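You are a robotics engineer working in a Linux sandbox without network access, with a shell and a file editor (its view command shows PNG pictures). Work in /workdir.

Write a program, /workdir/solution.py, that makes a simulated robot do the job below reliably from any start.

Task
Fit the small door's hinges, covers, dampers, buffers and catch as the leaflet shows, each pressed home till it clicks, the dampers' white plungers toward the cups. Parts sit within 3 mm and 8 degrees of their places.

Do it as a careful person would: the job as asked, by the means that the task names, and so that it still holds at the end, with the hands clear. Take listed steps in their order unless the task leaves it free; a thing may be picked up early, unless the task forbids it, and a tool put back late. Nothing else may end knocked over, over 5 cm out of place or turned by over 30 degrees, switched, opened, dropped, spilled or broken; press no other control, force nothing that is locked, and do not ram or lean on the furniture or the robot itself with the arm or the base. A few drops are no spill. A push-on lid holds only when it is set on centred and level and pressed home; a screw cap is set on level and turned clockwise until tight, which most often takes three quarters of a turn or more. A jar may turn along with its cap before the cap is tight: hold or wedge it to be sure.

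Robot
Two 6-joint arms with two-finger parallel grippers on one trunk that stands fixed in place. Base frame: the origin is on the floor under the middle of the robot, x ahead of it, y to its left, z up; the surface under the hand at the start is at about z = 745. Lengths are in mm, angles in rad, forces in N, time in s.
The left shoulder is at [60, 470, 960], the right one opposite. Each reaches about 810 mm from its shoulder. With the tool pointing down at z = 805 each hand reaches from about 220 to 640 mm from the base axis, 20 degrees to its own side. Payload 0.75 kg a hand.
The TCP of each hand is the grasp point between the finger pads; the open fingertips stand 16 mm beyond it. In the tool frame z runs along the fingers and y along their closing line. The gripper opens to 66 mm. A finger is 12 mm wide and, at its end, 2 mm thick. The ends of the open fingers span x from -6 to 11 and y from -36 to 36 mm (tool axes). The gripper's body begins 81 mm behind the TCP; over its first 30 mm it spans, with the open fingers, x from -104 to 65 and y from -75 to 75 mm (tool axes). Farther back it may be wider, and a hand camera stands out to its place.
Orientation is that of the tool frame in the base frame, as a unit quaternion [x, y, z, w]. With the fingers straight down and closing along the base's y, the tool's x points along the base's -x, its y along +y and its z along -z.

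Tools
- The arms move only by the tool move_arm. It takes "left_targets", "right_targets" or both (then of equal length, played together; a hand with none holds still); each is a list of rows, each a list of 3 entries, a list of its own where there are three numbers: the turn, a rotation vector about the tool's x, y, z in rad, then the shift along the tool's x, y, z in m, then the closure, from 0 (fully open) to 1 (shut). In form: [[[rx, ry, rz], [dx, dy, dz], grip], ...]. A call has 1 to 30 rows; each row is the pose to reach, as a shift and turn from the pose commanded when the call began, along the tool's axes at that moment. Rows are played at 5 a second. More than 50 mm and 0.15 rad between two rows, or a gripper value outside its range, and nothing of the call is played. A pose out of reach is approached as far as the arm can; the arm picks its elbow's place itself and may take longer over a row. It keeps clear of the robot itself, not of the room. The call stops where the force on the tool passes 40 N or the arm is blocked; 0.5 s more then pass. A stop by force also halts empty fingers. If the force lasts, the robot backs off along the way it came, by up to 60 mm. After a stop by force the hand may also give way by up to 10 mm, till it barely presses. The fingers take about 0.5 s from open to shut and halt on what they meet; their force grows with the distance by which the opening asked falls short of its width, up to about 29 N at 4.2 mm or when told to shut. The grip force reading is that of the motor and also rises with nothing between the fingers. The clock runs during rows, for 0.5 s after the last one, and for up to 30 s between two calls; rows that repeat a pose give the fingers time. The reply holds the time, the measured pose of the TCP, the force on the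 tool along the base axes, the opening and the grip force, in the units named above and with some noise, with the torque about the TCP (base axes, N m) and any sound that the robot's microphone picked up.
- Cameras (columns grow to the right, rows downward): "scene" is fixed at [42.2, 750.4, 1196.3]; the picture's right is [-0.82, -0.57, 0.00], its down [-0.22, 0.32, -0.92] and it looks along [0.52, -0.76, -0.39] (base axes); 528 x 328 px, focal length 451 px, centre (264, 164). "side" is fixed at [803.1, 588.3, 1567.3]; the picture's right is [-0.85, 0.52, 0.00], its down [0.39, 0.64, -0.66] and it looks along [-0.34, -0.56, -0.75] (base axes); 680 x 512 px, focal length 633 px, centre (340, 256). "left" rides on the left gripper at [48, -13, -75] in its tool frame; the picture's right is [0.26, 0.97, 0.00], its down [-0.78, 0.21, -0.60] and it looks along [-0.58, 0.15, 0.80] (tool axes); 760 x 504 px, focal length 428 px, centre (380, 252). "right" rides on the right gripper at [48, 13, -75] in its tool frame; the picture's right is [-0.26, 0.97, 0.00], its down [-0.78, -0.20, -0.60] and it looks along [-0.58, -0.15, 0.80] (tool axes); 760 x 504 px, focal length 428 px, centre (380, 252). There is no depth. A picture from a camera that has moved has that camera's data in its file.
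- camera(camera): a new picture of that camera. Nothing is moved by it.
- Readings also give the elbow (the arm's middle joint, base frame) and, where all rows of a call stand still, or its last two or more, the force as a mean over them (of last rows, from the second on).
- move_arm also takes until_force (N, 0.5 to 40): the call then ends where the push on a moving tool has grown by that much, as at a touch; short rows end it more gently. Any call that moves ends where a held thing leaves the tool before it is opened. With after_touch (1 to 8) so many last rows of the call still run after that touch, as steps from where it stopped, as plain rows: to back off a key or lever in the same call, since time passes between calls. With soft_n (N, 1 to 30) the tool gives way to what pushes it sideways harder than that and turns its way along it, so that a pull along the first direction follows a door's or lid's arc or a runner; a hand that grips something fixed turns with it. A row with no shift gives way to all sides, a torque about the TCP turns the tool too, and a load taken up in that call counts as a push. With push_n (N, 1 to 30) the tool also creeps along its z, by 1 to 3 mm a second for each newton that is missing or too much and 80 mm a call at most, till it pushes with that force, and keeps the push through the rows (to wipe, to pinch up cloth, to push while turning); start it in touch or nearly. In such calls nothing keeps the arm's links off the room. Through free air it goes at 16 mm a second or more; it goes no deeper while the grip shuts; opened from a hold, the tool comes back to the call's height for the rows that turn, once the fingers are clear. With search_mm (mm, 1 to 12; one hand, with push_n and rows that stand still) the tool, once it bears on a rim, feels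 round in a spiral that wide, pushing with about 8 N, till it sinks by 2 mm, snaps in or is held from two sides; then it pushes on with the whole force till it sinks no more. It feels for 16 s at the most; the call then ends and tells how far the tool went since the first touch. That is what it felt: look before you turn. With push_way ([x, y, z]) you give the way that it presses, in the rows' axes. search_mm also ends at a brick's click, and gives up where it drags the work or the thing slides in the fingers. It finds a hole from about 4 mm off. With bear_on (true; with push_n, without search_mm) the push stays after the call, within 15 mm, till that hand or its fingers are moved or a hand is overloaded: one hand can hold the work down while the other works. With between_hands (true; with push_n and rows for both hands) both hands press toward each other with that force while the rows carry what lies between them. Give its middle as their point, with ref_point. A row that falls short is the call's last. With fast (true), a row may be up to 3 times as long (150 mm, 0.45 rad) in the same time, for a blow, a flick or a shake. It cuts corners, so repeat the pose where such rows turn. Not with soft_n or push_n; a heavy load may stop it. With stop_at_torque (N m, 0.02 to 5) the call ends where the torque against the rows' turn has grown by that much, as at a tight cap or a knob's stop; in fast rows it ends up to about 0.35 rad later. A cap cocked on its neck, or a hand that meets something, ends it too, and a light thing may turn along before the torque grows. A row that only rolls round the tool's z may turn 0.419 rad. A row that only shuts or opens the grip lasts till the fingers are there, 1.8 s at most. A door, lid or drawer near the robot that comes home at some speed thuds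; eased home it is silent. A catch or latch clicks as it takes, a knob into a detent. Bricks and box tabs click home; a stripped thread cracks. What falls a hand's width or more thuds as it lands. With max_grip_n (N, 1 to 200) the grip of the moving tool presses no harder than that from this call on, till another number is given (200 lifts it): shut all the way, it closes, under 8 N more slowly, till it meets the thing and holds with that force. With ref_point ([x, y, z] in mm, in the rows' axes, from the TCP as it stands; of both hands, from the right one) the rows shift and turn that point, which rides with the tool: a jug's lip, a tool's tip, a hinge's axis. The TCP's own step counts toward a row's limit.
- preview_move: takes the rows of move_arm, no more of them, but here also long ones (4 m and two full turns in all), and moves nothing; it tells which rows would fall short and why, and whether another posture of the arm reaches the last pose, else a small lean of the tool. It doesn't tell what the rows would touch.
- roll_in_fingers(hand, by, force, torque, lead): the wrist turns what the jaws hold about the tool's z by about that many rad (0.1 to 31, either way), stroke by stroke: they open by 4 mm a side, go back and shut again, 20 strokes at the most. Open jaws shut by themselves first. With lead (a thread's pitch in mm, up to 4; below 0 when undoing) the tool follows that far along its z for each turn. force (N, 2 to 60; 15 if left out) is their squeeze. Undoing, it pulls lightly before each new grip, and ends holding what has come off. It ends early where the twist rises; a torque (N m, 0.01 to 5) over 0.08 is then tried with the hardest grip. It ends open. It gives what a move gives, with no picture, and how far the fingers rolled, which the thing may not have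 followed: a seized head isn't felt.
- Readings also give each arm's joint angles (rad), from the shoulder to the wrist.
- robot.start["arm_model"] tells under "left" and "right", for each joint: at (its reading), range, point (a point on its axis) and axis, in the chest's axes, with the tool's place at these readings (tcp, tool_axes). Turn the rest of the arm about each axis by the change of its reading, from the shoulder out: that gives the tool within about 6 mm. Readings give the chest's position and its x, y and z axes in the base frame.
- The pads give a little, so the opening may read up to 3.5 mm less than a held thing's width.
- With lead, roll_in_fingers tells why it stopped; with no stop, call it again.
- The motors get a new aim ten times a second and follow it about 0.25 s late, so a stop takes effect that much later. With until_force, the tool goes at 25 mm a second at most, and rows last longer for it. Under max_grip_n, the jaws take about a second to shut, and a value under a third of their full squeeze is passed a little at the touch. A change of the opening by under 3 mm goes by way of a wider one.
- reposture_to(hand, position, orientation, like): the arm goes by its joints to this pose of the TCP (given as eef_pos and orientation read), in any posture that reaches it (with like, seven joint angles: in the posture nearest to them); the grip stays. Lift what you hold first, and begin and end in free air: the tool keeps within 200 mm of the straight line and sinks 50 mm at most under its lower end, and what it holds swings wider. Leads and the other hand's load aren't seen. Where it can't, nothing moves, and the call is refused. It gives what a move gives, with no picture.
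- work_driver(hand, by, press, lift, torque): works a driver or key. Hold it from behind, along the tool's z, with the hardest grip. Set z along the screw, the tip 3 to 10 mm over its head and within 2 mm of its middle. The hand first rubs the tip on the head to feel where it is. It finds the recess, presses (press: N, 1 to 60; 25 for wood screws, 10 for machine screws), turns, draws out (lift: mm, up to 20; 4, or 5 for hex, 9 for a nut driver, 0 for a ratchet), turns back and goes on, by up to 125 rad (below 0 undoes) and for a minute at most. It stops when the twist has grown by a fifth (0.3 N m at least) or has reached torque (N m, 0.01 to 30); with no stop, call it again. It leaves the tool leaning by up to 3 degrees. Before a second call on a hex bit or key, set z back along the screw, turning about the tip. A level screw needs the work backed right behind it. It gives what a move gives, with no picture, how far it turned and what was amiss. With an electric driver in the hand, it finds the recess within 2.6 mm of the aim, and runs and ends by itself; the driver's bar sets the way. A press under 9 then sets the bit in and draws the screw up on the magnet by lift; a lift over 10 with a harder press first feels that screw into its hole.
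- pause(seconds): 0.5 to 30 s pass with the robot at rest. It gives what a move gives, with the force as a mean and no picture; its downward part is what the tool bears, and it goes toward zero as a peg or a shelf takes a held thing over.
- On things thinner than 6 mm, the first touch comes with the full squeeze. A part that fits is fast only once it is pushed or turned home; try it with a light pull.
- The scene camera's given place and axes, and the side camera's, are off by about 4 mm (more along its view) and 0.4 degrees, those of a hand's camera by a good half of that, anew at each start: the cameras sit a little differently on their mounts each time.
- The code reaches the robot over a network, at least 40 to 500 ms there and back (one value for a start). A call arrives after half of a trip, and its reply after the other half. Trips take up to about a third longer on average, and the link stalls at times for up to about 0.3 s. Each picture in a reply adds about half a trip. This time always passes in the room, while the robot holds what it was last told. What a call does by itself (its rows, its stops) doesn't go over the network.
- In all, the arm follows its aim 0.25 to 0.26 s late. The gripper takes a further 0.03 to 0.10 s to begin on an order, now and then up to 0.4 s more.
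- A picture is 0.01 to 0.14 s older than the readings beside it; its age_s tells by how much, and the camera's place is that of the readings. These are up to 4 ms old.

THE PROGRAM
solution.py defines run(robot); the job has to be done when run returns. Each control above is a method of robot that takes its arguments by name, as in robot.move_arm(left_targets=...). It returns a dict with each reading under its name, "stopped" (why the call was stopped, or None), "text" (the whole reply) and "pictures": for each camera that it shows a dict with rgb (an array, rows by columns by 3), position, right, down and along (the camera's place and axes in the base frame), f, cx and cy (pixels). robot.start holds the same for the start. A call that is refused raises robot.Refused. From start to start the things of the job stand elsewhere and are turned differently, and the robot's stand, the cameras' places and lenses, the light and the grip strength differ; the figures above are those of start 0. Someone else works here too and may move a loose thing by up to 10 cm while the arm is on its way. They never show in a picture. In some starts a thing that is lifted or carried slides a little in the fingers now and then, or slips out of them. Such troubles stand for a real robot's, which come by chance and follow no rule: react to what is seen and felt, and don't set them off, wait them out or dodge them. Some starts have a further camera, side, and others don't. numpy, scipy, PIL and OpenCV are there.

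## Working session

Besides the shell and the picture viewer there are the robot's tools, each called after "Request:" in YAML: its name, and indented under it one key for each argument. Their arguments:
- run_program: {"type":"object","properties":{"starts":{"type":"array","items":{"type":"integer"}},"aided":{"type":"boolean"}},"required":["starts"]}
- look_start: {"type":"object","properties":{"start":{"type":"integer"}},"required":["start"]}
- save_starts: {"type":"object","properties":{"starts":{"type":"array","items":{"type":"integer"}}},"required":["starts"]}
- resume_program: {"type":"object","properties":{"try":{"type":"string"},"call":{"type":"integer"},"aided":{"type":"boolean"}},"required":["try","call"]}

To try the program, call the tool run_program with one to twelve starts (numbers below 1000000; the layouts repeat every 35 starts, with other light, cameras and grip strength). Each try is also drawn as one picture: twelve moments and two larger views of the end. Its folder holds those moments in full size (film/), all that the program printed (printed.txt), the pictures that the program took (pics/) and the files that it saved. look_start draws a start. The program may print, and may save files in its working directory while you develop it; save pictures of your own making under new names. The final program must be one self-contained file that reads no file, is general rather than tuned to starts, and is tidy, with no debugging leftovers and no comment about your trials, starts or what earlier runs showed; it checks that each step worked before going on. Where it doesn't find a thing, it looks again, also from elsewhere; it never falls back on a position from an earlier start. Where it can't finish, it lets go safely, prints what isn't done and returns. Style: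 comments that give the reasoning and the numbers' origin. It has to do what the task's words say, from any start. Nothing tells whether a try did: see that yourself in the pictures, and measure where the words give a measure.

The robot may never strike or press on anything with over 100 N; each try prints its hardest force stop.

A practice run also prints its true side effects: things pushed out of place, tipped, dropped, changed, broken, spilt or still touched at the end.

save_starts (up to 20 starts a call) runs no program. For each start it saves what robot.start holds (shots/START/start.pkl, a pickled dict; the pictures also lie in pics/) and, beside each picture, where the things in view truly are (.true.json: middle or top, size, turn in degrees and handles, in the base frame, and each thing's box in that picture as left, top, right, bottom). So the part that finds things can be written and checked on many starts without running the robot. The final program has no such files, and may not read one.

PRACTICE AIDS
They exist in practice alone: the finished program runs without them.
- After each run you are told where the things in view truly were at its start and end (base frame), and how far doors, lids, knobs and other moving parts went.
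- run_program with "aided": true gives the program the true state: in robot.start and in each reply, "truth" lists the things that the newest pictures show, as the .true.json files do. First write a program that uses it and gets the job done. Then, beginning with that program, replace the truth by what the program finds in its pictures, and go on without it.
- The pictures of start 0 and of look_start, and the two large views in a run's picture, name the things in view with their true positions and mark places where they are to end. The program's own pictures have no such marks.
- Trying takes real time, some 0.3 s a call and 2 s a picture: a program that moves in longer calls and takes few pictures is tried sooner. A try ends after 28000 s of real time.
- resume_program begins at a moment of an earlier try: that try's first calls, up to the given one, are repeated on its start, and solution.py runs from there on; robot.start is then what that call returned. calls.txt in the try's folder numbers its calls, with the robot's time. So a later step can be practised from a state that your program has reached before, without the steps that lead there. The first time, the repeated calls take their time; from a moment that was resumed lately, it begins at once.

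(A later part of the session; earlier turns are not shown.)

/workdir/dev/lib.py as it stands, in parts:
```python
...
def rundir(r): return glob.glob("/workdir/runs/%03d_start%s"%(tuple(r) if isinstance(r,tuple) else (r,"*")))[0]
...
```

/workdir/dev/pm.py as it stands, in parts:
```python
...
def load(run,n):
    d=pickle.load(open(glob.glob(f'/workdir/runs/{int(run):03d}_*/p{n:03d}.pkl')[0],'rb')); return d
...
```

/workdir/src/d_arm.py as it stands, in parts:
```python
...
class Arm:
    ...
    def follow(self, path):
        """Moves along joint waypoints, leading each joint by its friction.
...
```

Request:
run_program:
  starts: [7,29]

```text
start 7: the program ran to its end; ended at 202 s after 184 calls; force stops 0; side effects: none; picture: runs/017_start7/film.png
truly, at the start (base frame, mm): press-in hinge middle [363.0, -96.0, 759.0], turned 2.0 degrees; press-in hinge middle [378.0, -253.0, 767.0], turned -39.0 degrees; cup cover middle [570.0, 225.0, 768.0], turned -90.0 degrees; cup cover middle [570.0, -265.0, 768.0], turned -90.0 degrees; hinge damper middle [384.0, 35.0, 767.0], turned 84.0 degrees; hinge damper middle [440.0, -431.0, 755.0], turned 141.0 degrees; door buffer middle [514.0, 359.0, 754.0], turned 150.0 degrees; door buffer middle [527.0, -444.0, 754.0], turned 65.0 degrees; magnet catch middle [562.0, -359.0, 766.0], turned 14.0 degrees; door jig board middle [520.0, -20.0, 763.0], turned -90.0 degrees; small cabinet door middle [553.0, -20.0, 766.0], turned -90.0 degrees
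truly, at the end (base frame, mm): press-in hinge middle [363.0, -96.0, 759.0], turned 2.0 degrees; press-in hinge middle [378.0, -253.0, 767.0], turned -39.0 degrees; cup cover middle [570.0, 225.0, 768.0], turned -90.0 degrees; cup cover middle [570.0, -265.0, 768.0], turned -90.0 degrees; hinge damper middle [384.0, 35.0, 767.0], turned 84.0 degrees; hinge damper middle [440.0, -431.0, 755.0], turned 141.0 degrees; door buffer middle [514.0, 359.0, 754.0], turned 150.0 degrees; door buffer middle [527.0, -444.0, 754.0], turned 65.0 degrees; magnet catch middle [562.0, -359.0, 766.0], turned 14.0 degrees; door jig board middle [520.0, -20.0, 763.0], turned -90.0 degrees; small cabinet door middle [553.0, -20.0, 766.0], turned -90.0 degrees

start 29: the program ran to its end; ended at 112 s after 107 calls; force stops 0; side effects: none; picture: runs/017_start29/film.png
truly, at the start (base frame, mm): press-in hinge middle [539.0, 340.0, 759.0], turned 80.0 degrees; press-in hinge middle [387.0, -217.0, 762.0], turned 129.0 degrees; cup cover middle [570.0, 175.0, 768.0], turned -90.0 degrees; cup cover middle [570.0, -315.0, 768.0], turned -90.0 degrees; hinge damper middle [425.0, 290.0, 767.0], turned 42.0 degrees; hinge damper middle [367.0, -460.0, 755.0], turned -14.0 degrees; door buffer middle [586.0, 243.0, 766.0], turned 59.0 degrees; door buffer middle [651.0, -294.0, 766.0], turned -33.0 degrees; magnet catch middle [629.0, -416.0, 766.0], turned 8.0 degrees; door jig board middle [520.0, -70.0, 763.0], turned -90.0 degrees; small cabinet door middle [553.0, -70.0, 766.0], turned -90.0 degrees
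truly, at the end (base frame, mm): press-in hinge middle [539.0, 340.0, 759.0], turned 80.0 degrees; press-in hinge middle [387.0, -217.0, 762.0], turned 129.0 degrees; cup cover middle [570.0, 175.0, 768.0], turned -90.0 degrees; cup cover middle [570.0, -315.0, 768.0], turned -90.0 degrees; hinge damper middle [425.0, 290.0, 767.0], turned 42.0 degrees; hinge damper middle [367.0, -460.0, 755.0], turned -14.0 degrees; door buffer middle [586.0, 243.0, 766.0], turned 59.0 degrees; door buffer middle [651.0, -294.0, 766.0], turned -33.0 degrees; magnet catch middle [629.0, -416.0, 766.0], turned 8.0 degrees; door jig board middle [520.0, -70.0, 763.0], turned -90.0 degrees; small cabinet door middle [553.0, -70.0, 766.0], turned -90.0 degrees; door leaflet middle [796.0, -137.0, 878.0], turned -89.0 degrees
```

```bash
cd /workdir && grep -h "DONE\|skip\|>>" runs/017*/log.txt | tr '\n' ';'; echo; sed -n 3,48p runs/017_start7/log.txt | cut -c6-130
```

```text
DONE True True 13 6;skip;DONE True True 8 4;skip;skip;DONE True True 9 5;skip;DONE True True 11 15;skip;DONE True True 10 9;DONE True True 29 6;skip;DONE True True 9 10;DONE True True 8 0;DONE True True 15 22;DONE True True 11 6;skip;DONE True True 15 6;skip;DONE True True 19 5;
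90. 110.  70.] calls 1 cpu 4
low 16.3 [0.3  0.45] [ 0.1 -0.2  0.3] F [-1.2  1.6 -0.7] u [-1  0  0  0  0  0]
low 13.3 [-0.81  0.16] [0.3 0.4 0.3] F [-0.1  0.9  0.9] u [-1 22  6  2 -3 -2]
low 11.7 [-0.87  0.17] [0.3 0.2 0.1] F [0.3 0.2 0.5] u [-2 22  6  3 -3 -2]
low 6.5 [ 0.03 -0.5 ] [ 0.  -0.1  0.1] F [-0.1  0.1  0.9] u [-2 22  6  3 -3 -1]
low 2.3 [ 0.73 -0.99] [-0.4 -0.4  0.2] F [-2.2  2.   1.3] u [-2 22  6  0 -3 -1]
low 2.4 [-0.76  0.22] [-0.   0.   0.2] F [ 2.4 -3.3 -0.9] u [ -2 -19   6   0  -3   0]
low 2.6 [-0.88  0.45] [0.2 0.1 0.1] F [ 3.5 -3.3 -0.7] u [ -2 -18   5   0   3   0]
low 1.7 [ 0.28 -0.18] [-0.1 -0.   0.1] F [ 3.8 -4.5 -0.5] u [ -1 -17   2  -2   3   1]
low 1.8 [ 0.38 -0.18] [-0.1 -0.   0.1] F [ 3.  -2.7 -1.3] u [ -1 -17   5  -2  -3   1]
low 2.0 [ 0.49 -0.15] [-0.  -0.1  0.2] F [ 3.9 -3.2 -0.6] u [ -2 -16   5   0  -3  -1]
low 2.1 [ 0.49 -0.04] [-0.  -0.1  0.2] F [ 2.4 -1.6 -2.1] u [ -2 -16   6   0  -3  -1]
low 2.5 [ 0.35 -0.17] [-0.   0.   0.1] F [ 2.5 -3.  -1.7] u [  2 -15   3  -2  -2   1]
low 1.1 [-0.04  0.78] [ 0.4  0.1 -0.1] F [ 3.3 -3.8 -0.6] u [  2 -15   6  -3  -3   2]
low 1.6 [-0.81 -0.79] [0.1 0.2 0. ] F [ 0.9  0.6 -1.3] u [  1 -14  -6   2   3  -1]
low 2.1 [-0.89 -0.55] [ 0.2  0.1 -0.1] F [ 1.1 -0.3 -1.3] u [ -2 -15  -4  -1   2   0]
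low 3.8 [0.18 0.17] [ 0.1 -0.1 -0.1] F [-0.4  0.7 -1.1] u [ -1 -14  -6  -3   3   2]
low 2.9 [-0.1   0.66] [ 0.2  0.1 -0.1] F [ 4.1 -3.7 -1.4] u [  2 -15   3  -3  -3   2]
low 2.4 [ 0.09 -0.14] [0.2 0.1 0.1] F [ 3.2 -2.3 -1. ] u [  2 -13   6   3  -3   2]
low 2.5 [ 0.33 -0.47] [0.1 0.1 0.1] F [ 2.5 -1.6 -1.2] u [  2 -13   6   0  -3   2]
low 2.7 [ 0.93 -1.14] [ 0.  -0.1 -0.1] F [-0.4  0.7 -1.6] u [  2 -12   6   3   3   2]
low 3.5 [-1.09  0.27] [ 0.5  0.4 -0.1] F [ 1.1 -0.5 -0.1] u [  1 -11   6   2  -3   2]
low 4.9 [-2.33  0.11] [ 0.4  0.6 -0.1] F [-2.4  3.8 -0.6] u [-2 20 -6  3  3  2]
low 7.1 [-0.78  1.07] [ 0.2  0.2 -0.1] F [-3.8  3.  -0.8] u [-1 22 -6 -2  3  2]
low 5.6 [0.07 0.89] [ 0.2  0.  -0.1] F [ 1.9 -0.6 -0.1] u [ 2 22  6  0  3  2]
low 4.1 [0.53 0.7 ] [ 0.1 -0.2 -0.1] F [ 0.6 -0.5  0.6] u [ 2 21  6  3 -3  0]
low 3.1 [0.4  0.56] [ 0.  -0.1  0. ] F [-0.3  0.1  1.5] u [ 2 21  6  2 -2 -1]
low 2.6 [0.3  0.36] [ 0.  -0.1  0. ] F [-0.3  0.9  1.1] u [ 2 21  5  2 -1 -1]
low 2.2 [ 0.15 -0.03] [ 0.  -0.3 -0.1] F [ 0.2 -0.1  1.2] u [ 2 21  6  3 -3 -1]
low -0.3 [0.59 0.11] [-0.2 -0.4 -0.2] F [-1.9  0.8  0.5] u [ 2 22  6  1 -3  2]
low -0.5 [-0.24  0.  ] [-0.1 -0.3 -0.2] F [-0.2 -0.3  1.6] u [ 2 21  6  3 -3  0]
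low 2.7 [-0.24  0.  ] [-0.1 -0.3 -0.2] F [-0.2 -0.3  1.6] u [ 2 21  6  3 -3  0]
low 2.4 [-0.24 -0.1 ] [-0.1 -0.3 -0.2] F [0.8 0.6 1.3] u [-2 21  6  3 -3  0]
low 1.9 [-0.86  0.33] [ 0.2 -0.1 -0.1] F [ 1.2 -1.1  1.2] u [-2 22  6  3 -3 -2]
low -0.6 [ 0.67 -0.28] [-0.3 -0.1  0. ] F [ 0.4 -0.2  1.2] u [-2 21  6  3 -3 -2]
low -0.9 [ 0.76 -0.48] [-0.3 -0.1  0.1] F [-0.1  0.6  0.4] u [ 2 21  5  3 -3 -2]
low -1.8 [-0.34 -1.1 ] [-0.   0.2 -0. ] F [ 1.8 -0.6  0.3] u [ 0 22  6  2 -3 -2]
low -2.2 [ 0.16 -0.8 ] [-0.   0.2 -0. ] F [ 1.3 -0.9  0.2] u [-2 22  5 -3 -3 -1]
True True 29 6

150.  350.   70.] calls 39 cpu 4
low 12.0 [0.83 0.46] [-0.1 -0.6  0.1] F [-0.3 -0.8 -1.3] u [1 0 0 2 0 0]
low 11.2 [-0.98  0.48] [0.2 0.  0.2] F [0.1 0.4 1.6] u [ 1 22  6  3 -3  2]
low 6.3 [ 0.15 -0.09] [ 0.1 -0.1  0.1] F [ 1.  -0.1  2. ] u [ 1 22  6  2 -3  2]
low 5.1 [ 0.26 -0.08] [ 0.1 -0.2  0.1] F [-0.2 -0.1  1.3] u [ 0 22  6  3 -3  1]
low 4.1 [ 0.28 -0.22] [-0.  -0.2  0.1] F [ 0.8 -0.4  1.4] u [ 1 22  6  1 -3  2]
```

```bash
cd /workdir/dev && cat > t.py <<'E'
from lib import *
S=[s for f in glob.glob('../runs/01[67]*/steps.pkl') for s in pickle.load(open(f,'rb'))]
D=Arm.DRAG*1000
for j in range(6):
    on=[];rev=[];idle=[]
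    for p,s in zip(S,S[1:]):
        if s[2]>1 or p[2]>1 or p[1]!=s[1]: continue
        da,dq,pq,pa=(s[5]-s[4])[j]*1000,(s[6]-s[3])[j]*1000,(p[6]-p[3])[j]*1000,(p[5]-p[4])[j]*1000
        if da==0: idle.append(dq)
        elif pq*da>0 and pa*da>0 and abs(pq)>1.5: on.append((abs(da),dq*np.sign(da)))
        elif pq*da<0 and abs(pq)>1.5: rev.append((abs(da),dq*np.sign(da)))
    on,rev=np.array(on).reshape(-1,2),np.array(rev).reshape(-1,2)
    print(j,'on',len(on),on.mean(0),'sd',(on[:,1]-on[:,0]).std().round(1),'| rev',len(rev),rev.mean(0),'sd',(rev[:,1]-rev[:,0]).std().round(1),'| idle',len(idle),np.std(idle).round(1))
for s in [s for s in S if s[2]==1][20:45]: print(((s[5]-s[4])*1000).round(1),((s[6]-s[3])*1000).round(1))
E
python t.py 2>&1 | grep -v Warn
```

```text
0 on 8 [1.24 1.27] sd 0.7 | rev 23 [3.39 0.2 ] sd 1.5 | idle 71 0.8
1 on 45 [2.6  3.46] sd 2.6 | rev 6 [30.89  3.22] sd 18.1 | idle 107 1.6
2 on 66 [4.31 4.01] sd 5.3 | rev 35 [10.59  7.48] sd 10.5 | idle 64 2.6
3 on 11 [1.11 1.31] sd 2.6 | rev 49 [4.21 3.  ] sd 4.8 | idle 101 2.1
4 on 107 [5.11 4.63] sd 4.8 | rev 67 [9.21 4.38] sd 6.9 | idle 2 7.5
5 on 2 [1.7  4.39] sd 3.3 | rev 6 [ 7.07 11.65] sd 10.5 | idle 229 2.0
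[ -3.7  30.9 -15.4   0.   14.3   0. ] [ 0.2 -0.2 -4.2  4.5  2.6 -1.4]
[-1.2  4.4 -6.3 -7.3 13.4  2. ] [ -2.3   1.3 -11.2  -2.6  17.9  -0.5]
[ 3.5  1.3 11.5  0.   2.6  0. ] [-0.1  0.7  3.7 -2.1 -2.3 -0.8]
[ 0.8  2.3  2.3  2.5 -7.9  0. ] [ 0.5  3.  -0.7 -2.5  1.6  1.5]
[ 0.8  0.5  1.   1.2 -1.3  0. ] [-0.4  1.3  1.3  2.2 -2.5  1.4]
[ 0.8  0.5  0.5  0.9 -1.1  0. ] [ 0.4  0.4  1.1 -0.  -1.5  0.3]
[ 0.5  1.3  1.2  0.4 -3.2  0. ] [ 1.5  1.3 -1.3 -2.4  1.9 -0.3]
[ 0.   0.8  2.2  0.9 -4.2  0. ] [-1.5  5.4 -1.6  2.5  0.3 -2.6]
[ 0.3  0.   3.6  2.  -5.6  0. ] [ 1.2  0.7 -0.4 -0.1 -2.4  1.2]
[-3.8  0.3  3.2  0.3 -4.2  0. ] [ 0.1  0.1  0.8  0.  -1.   0.1]
[-0.4  0.3  3.2  0.2 -4.5  0. ] [ 0.9 -1.2  4.7 -2.1 -9.7  2.8]
[-0.4  0.   0.1  0.   8.3  0. ] [-3.5  1.   6.8  7.3 -3.4 -4.1]
[ 4.8  0.   0.4  0.  -3.   0. ] [ 0.2 -0.3  1.6 -0.2 -1.3  1.6]
[ 0.3  0.   0.6  0.  -4.   0. ] [  2.1  -1.8   7.3   0.3 -11.6  -0. ]
[-3.4  0.   0.  -4.9 -1.8  0. ] [-1.1  0.   1.4  0.3 -1.3 -1.3]
[  1.8  22.1  12.1   1.4 -21.    0. ] [  2.   -0.6   4.   -0.6 -14.9   3.9]
[ 0.   7.1  4.4  0.  -7.7  0. ] [ -0.1   7.8   8.2   0.8 -13.1  -1.2]
[ 0.   4.1  2.3  0.  -7.   0. ] [ 0.6  2.9  0.4 -1.5 -1.8  1.3]
[ 0.   3.3  1.9  0.  -6.3  0. ] [-0.6  2.6  0.2  1.9 -1.4 -1.8]
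[ 0.   2.5  1.7  0.  -5.7  0. ] [ 0.7  4.2  0.5 -1.4 -3.2  1.4]
[-2.5  1.3  2.   0.5 -5.7  0. ] [-0.3  1.7  2.4  0.2 -4.  -0.6]
[-0.3  0.   0.9  0.5 -3.6  0. ] [-0.1  0.5  0.1  1.5 -4.9 -1.1]
[-0.4  0.   0.   0.   6.4  0. ] [ 0.1 -0.   3.8 -1.5 -2.3  0.9]
[ 0.   0.   0.   0.  -7.6  0. ] [ 0.5 -0.3  2.1 -0.3 -7.5  0.5]
[-0.3  2.   1.6  0.  -2.6  0. ] [-0.1  0.8 -0.3  0.  -0.4 -0.2]
```

```bash
cd /workdir/dev && cat > t.py <<'E'
from lib import *
np.set_printoptions(precision=1,linewidth=200,formatter={'float':lambda x:'%4.1f'%x})
for s in (7,29):
    R=pickle.load(open(rundir((15,s))+'/R.pkl','rb'))
    for t in ('w4/4','w16/1','w16/20'):
        S=[r for r in R if r['tag']==t]; P=np.array([r['p'] for r in S]); b=S[0]['q0'][0]
        rad=P@[np.cos(b),np.sin(b),0]; print(s,t,'rad',rad-rad[0]); print('   z',P[:,2]-P[0,2])
F=[f for g in glob.glob('../runs/01[67]*/follow.pkl') for f in pickle.load(open(g,'rb'))]
for lo,hi in ((0,.15),(.15,.5),(.5,9)):
    E=np.array([f[4]-f[3][-1] for f in F if lo<np.abs(f[3][-1]-f[2])[:3].max()<hi])*1000; print(lo,len(E),E.mean(0),E.std(0))
E
python t.py 2>&1 | grep -v Warn
```

```text
7 w4/4 rad [ 0.0  0.1  0.1  0.1  0.1  0.1  0.0 -0.1 -0.1 -0.1 -0.1 -0.3 -0.4 -0.4 -0.4 -0.2 -0.3 -1.2]
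   z [ 0.0  0.0  0.0 -0.1 -0.2 -0.3 -0.7 -0.9 -1.0 -1.2 -1.0 -1.1 -1.3 -1.3 -1.4 -1.5 -1.5 -2.9]
7 w16/1 rad [ 0.0  0.3 -0.1  0.2  0.5  0.4  0.1  0.4 -1.1 -1.2 -0.9 -0.8 -0.7 -0.3 -0.1 -0.1  0.3  0.4]
   z [ 0.0  0.1  0.1  0.0  0.0  0.0  0.2 -1.3 -1.1 -0.9 -0.7 -0.8 -0.4 -0.5 -0.4 -0.3  0.1 -0.4]
7 w16/20 rad [ 0.0  0.3 -0.8 -0.3 -0.4 -0.4 -0.6 -0.8  0.1 -1.4 -1.1 -0.1 -1.1 -0.8 -0.9 -1.1 -0.5 -1.4]
   z [ 0.0 -0.1  0.2  0.6  0.2  0.0  0.1  1.5  0.9  0.7  1.2  0.8  0.8 -0.1 -0.1  1.9  1.8  1.5]
29 w4/4 rad [ 0.0  0.0 -0.3 -0.1 -0.2 -0.1 -0.2 -0.1 -0.1 -0.1 -0.1 -0.1 -0.3 -0.1 -0.3 -0.3 -0.1 -0.1]
   z [ 0.0 -0.1 -0.3 -0.3 -0.5 -0.5 -0.5 -0.5 -0.6 -0.7 -0.7 -0.4 -0.7 -1.4 -1.7 -1.6 -1.5 -1.5]
29 w16/1 rad [ 0.0  0.0 -0.7 -0.5 -0.5 -0.8 -0.6 -0.7 -0.4 -0.9 -0.6 -1.0 -0.8 -1.2 -1.0 -1.2 -1.6 -0.5]
   z [ 0.0 -0.3 -0.5 -0.9 -1.2 -1.4 -1.2 -1.0 -1.0 -1.8 -1.9 -2.0 -2.0 -1.7 -1.5 -1.5 -1.5  1.5]
29 w16/20 rad [ 0.0  0.5  0.0 -0.2 -0.3 -0.4 -0.3  0.0  0.5 -0.2  0.8 -0.7 -0.5 -0.2  0.7 -0.2  0.4 -0.5]
   z [ 0.0 -0.4 -3.3 -3.0 -3.5 -2.6 -2.6  0.6 -2.0 -0.7 -1.3 -2.2  0.0  0.1 -0.3 -1.7 -1.6 -1.0]
0 53 [-0.1 -1.1  1.6 -0.7 -0.5  0.6] [ 2.5  9.4  9.8  4.6  8.2  4.9]
0.15 12 [ 1.3  2.4  4.2  0.4 -0.8 -0.8] [ 2.5  8.6 12.6  4.6  4.4  3.7]
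0.5 24 [ 0.3 -2.0  3.8  1.7 -0.3 -0.8] [ 2.8 14.6 15.5  4.9  6.5  5.4]
```

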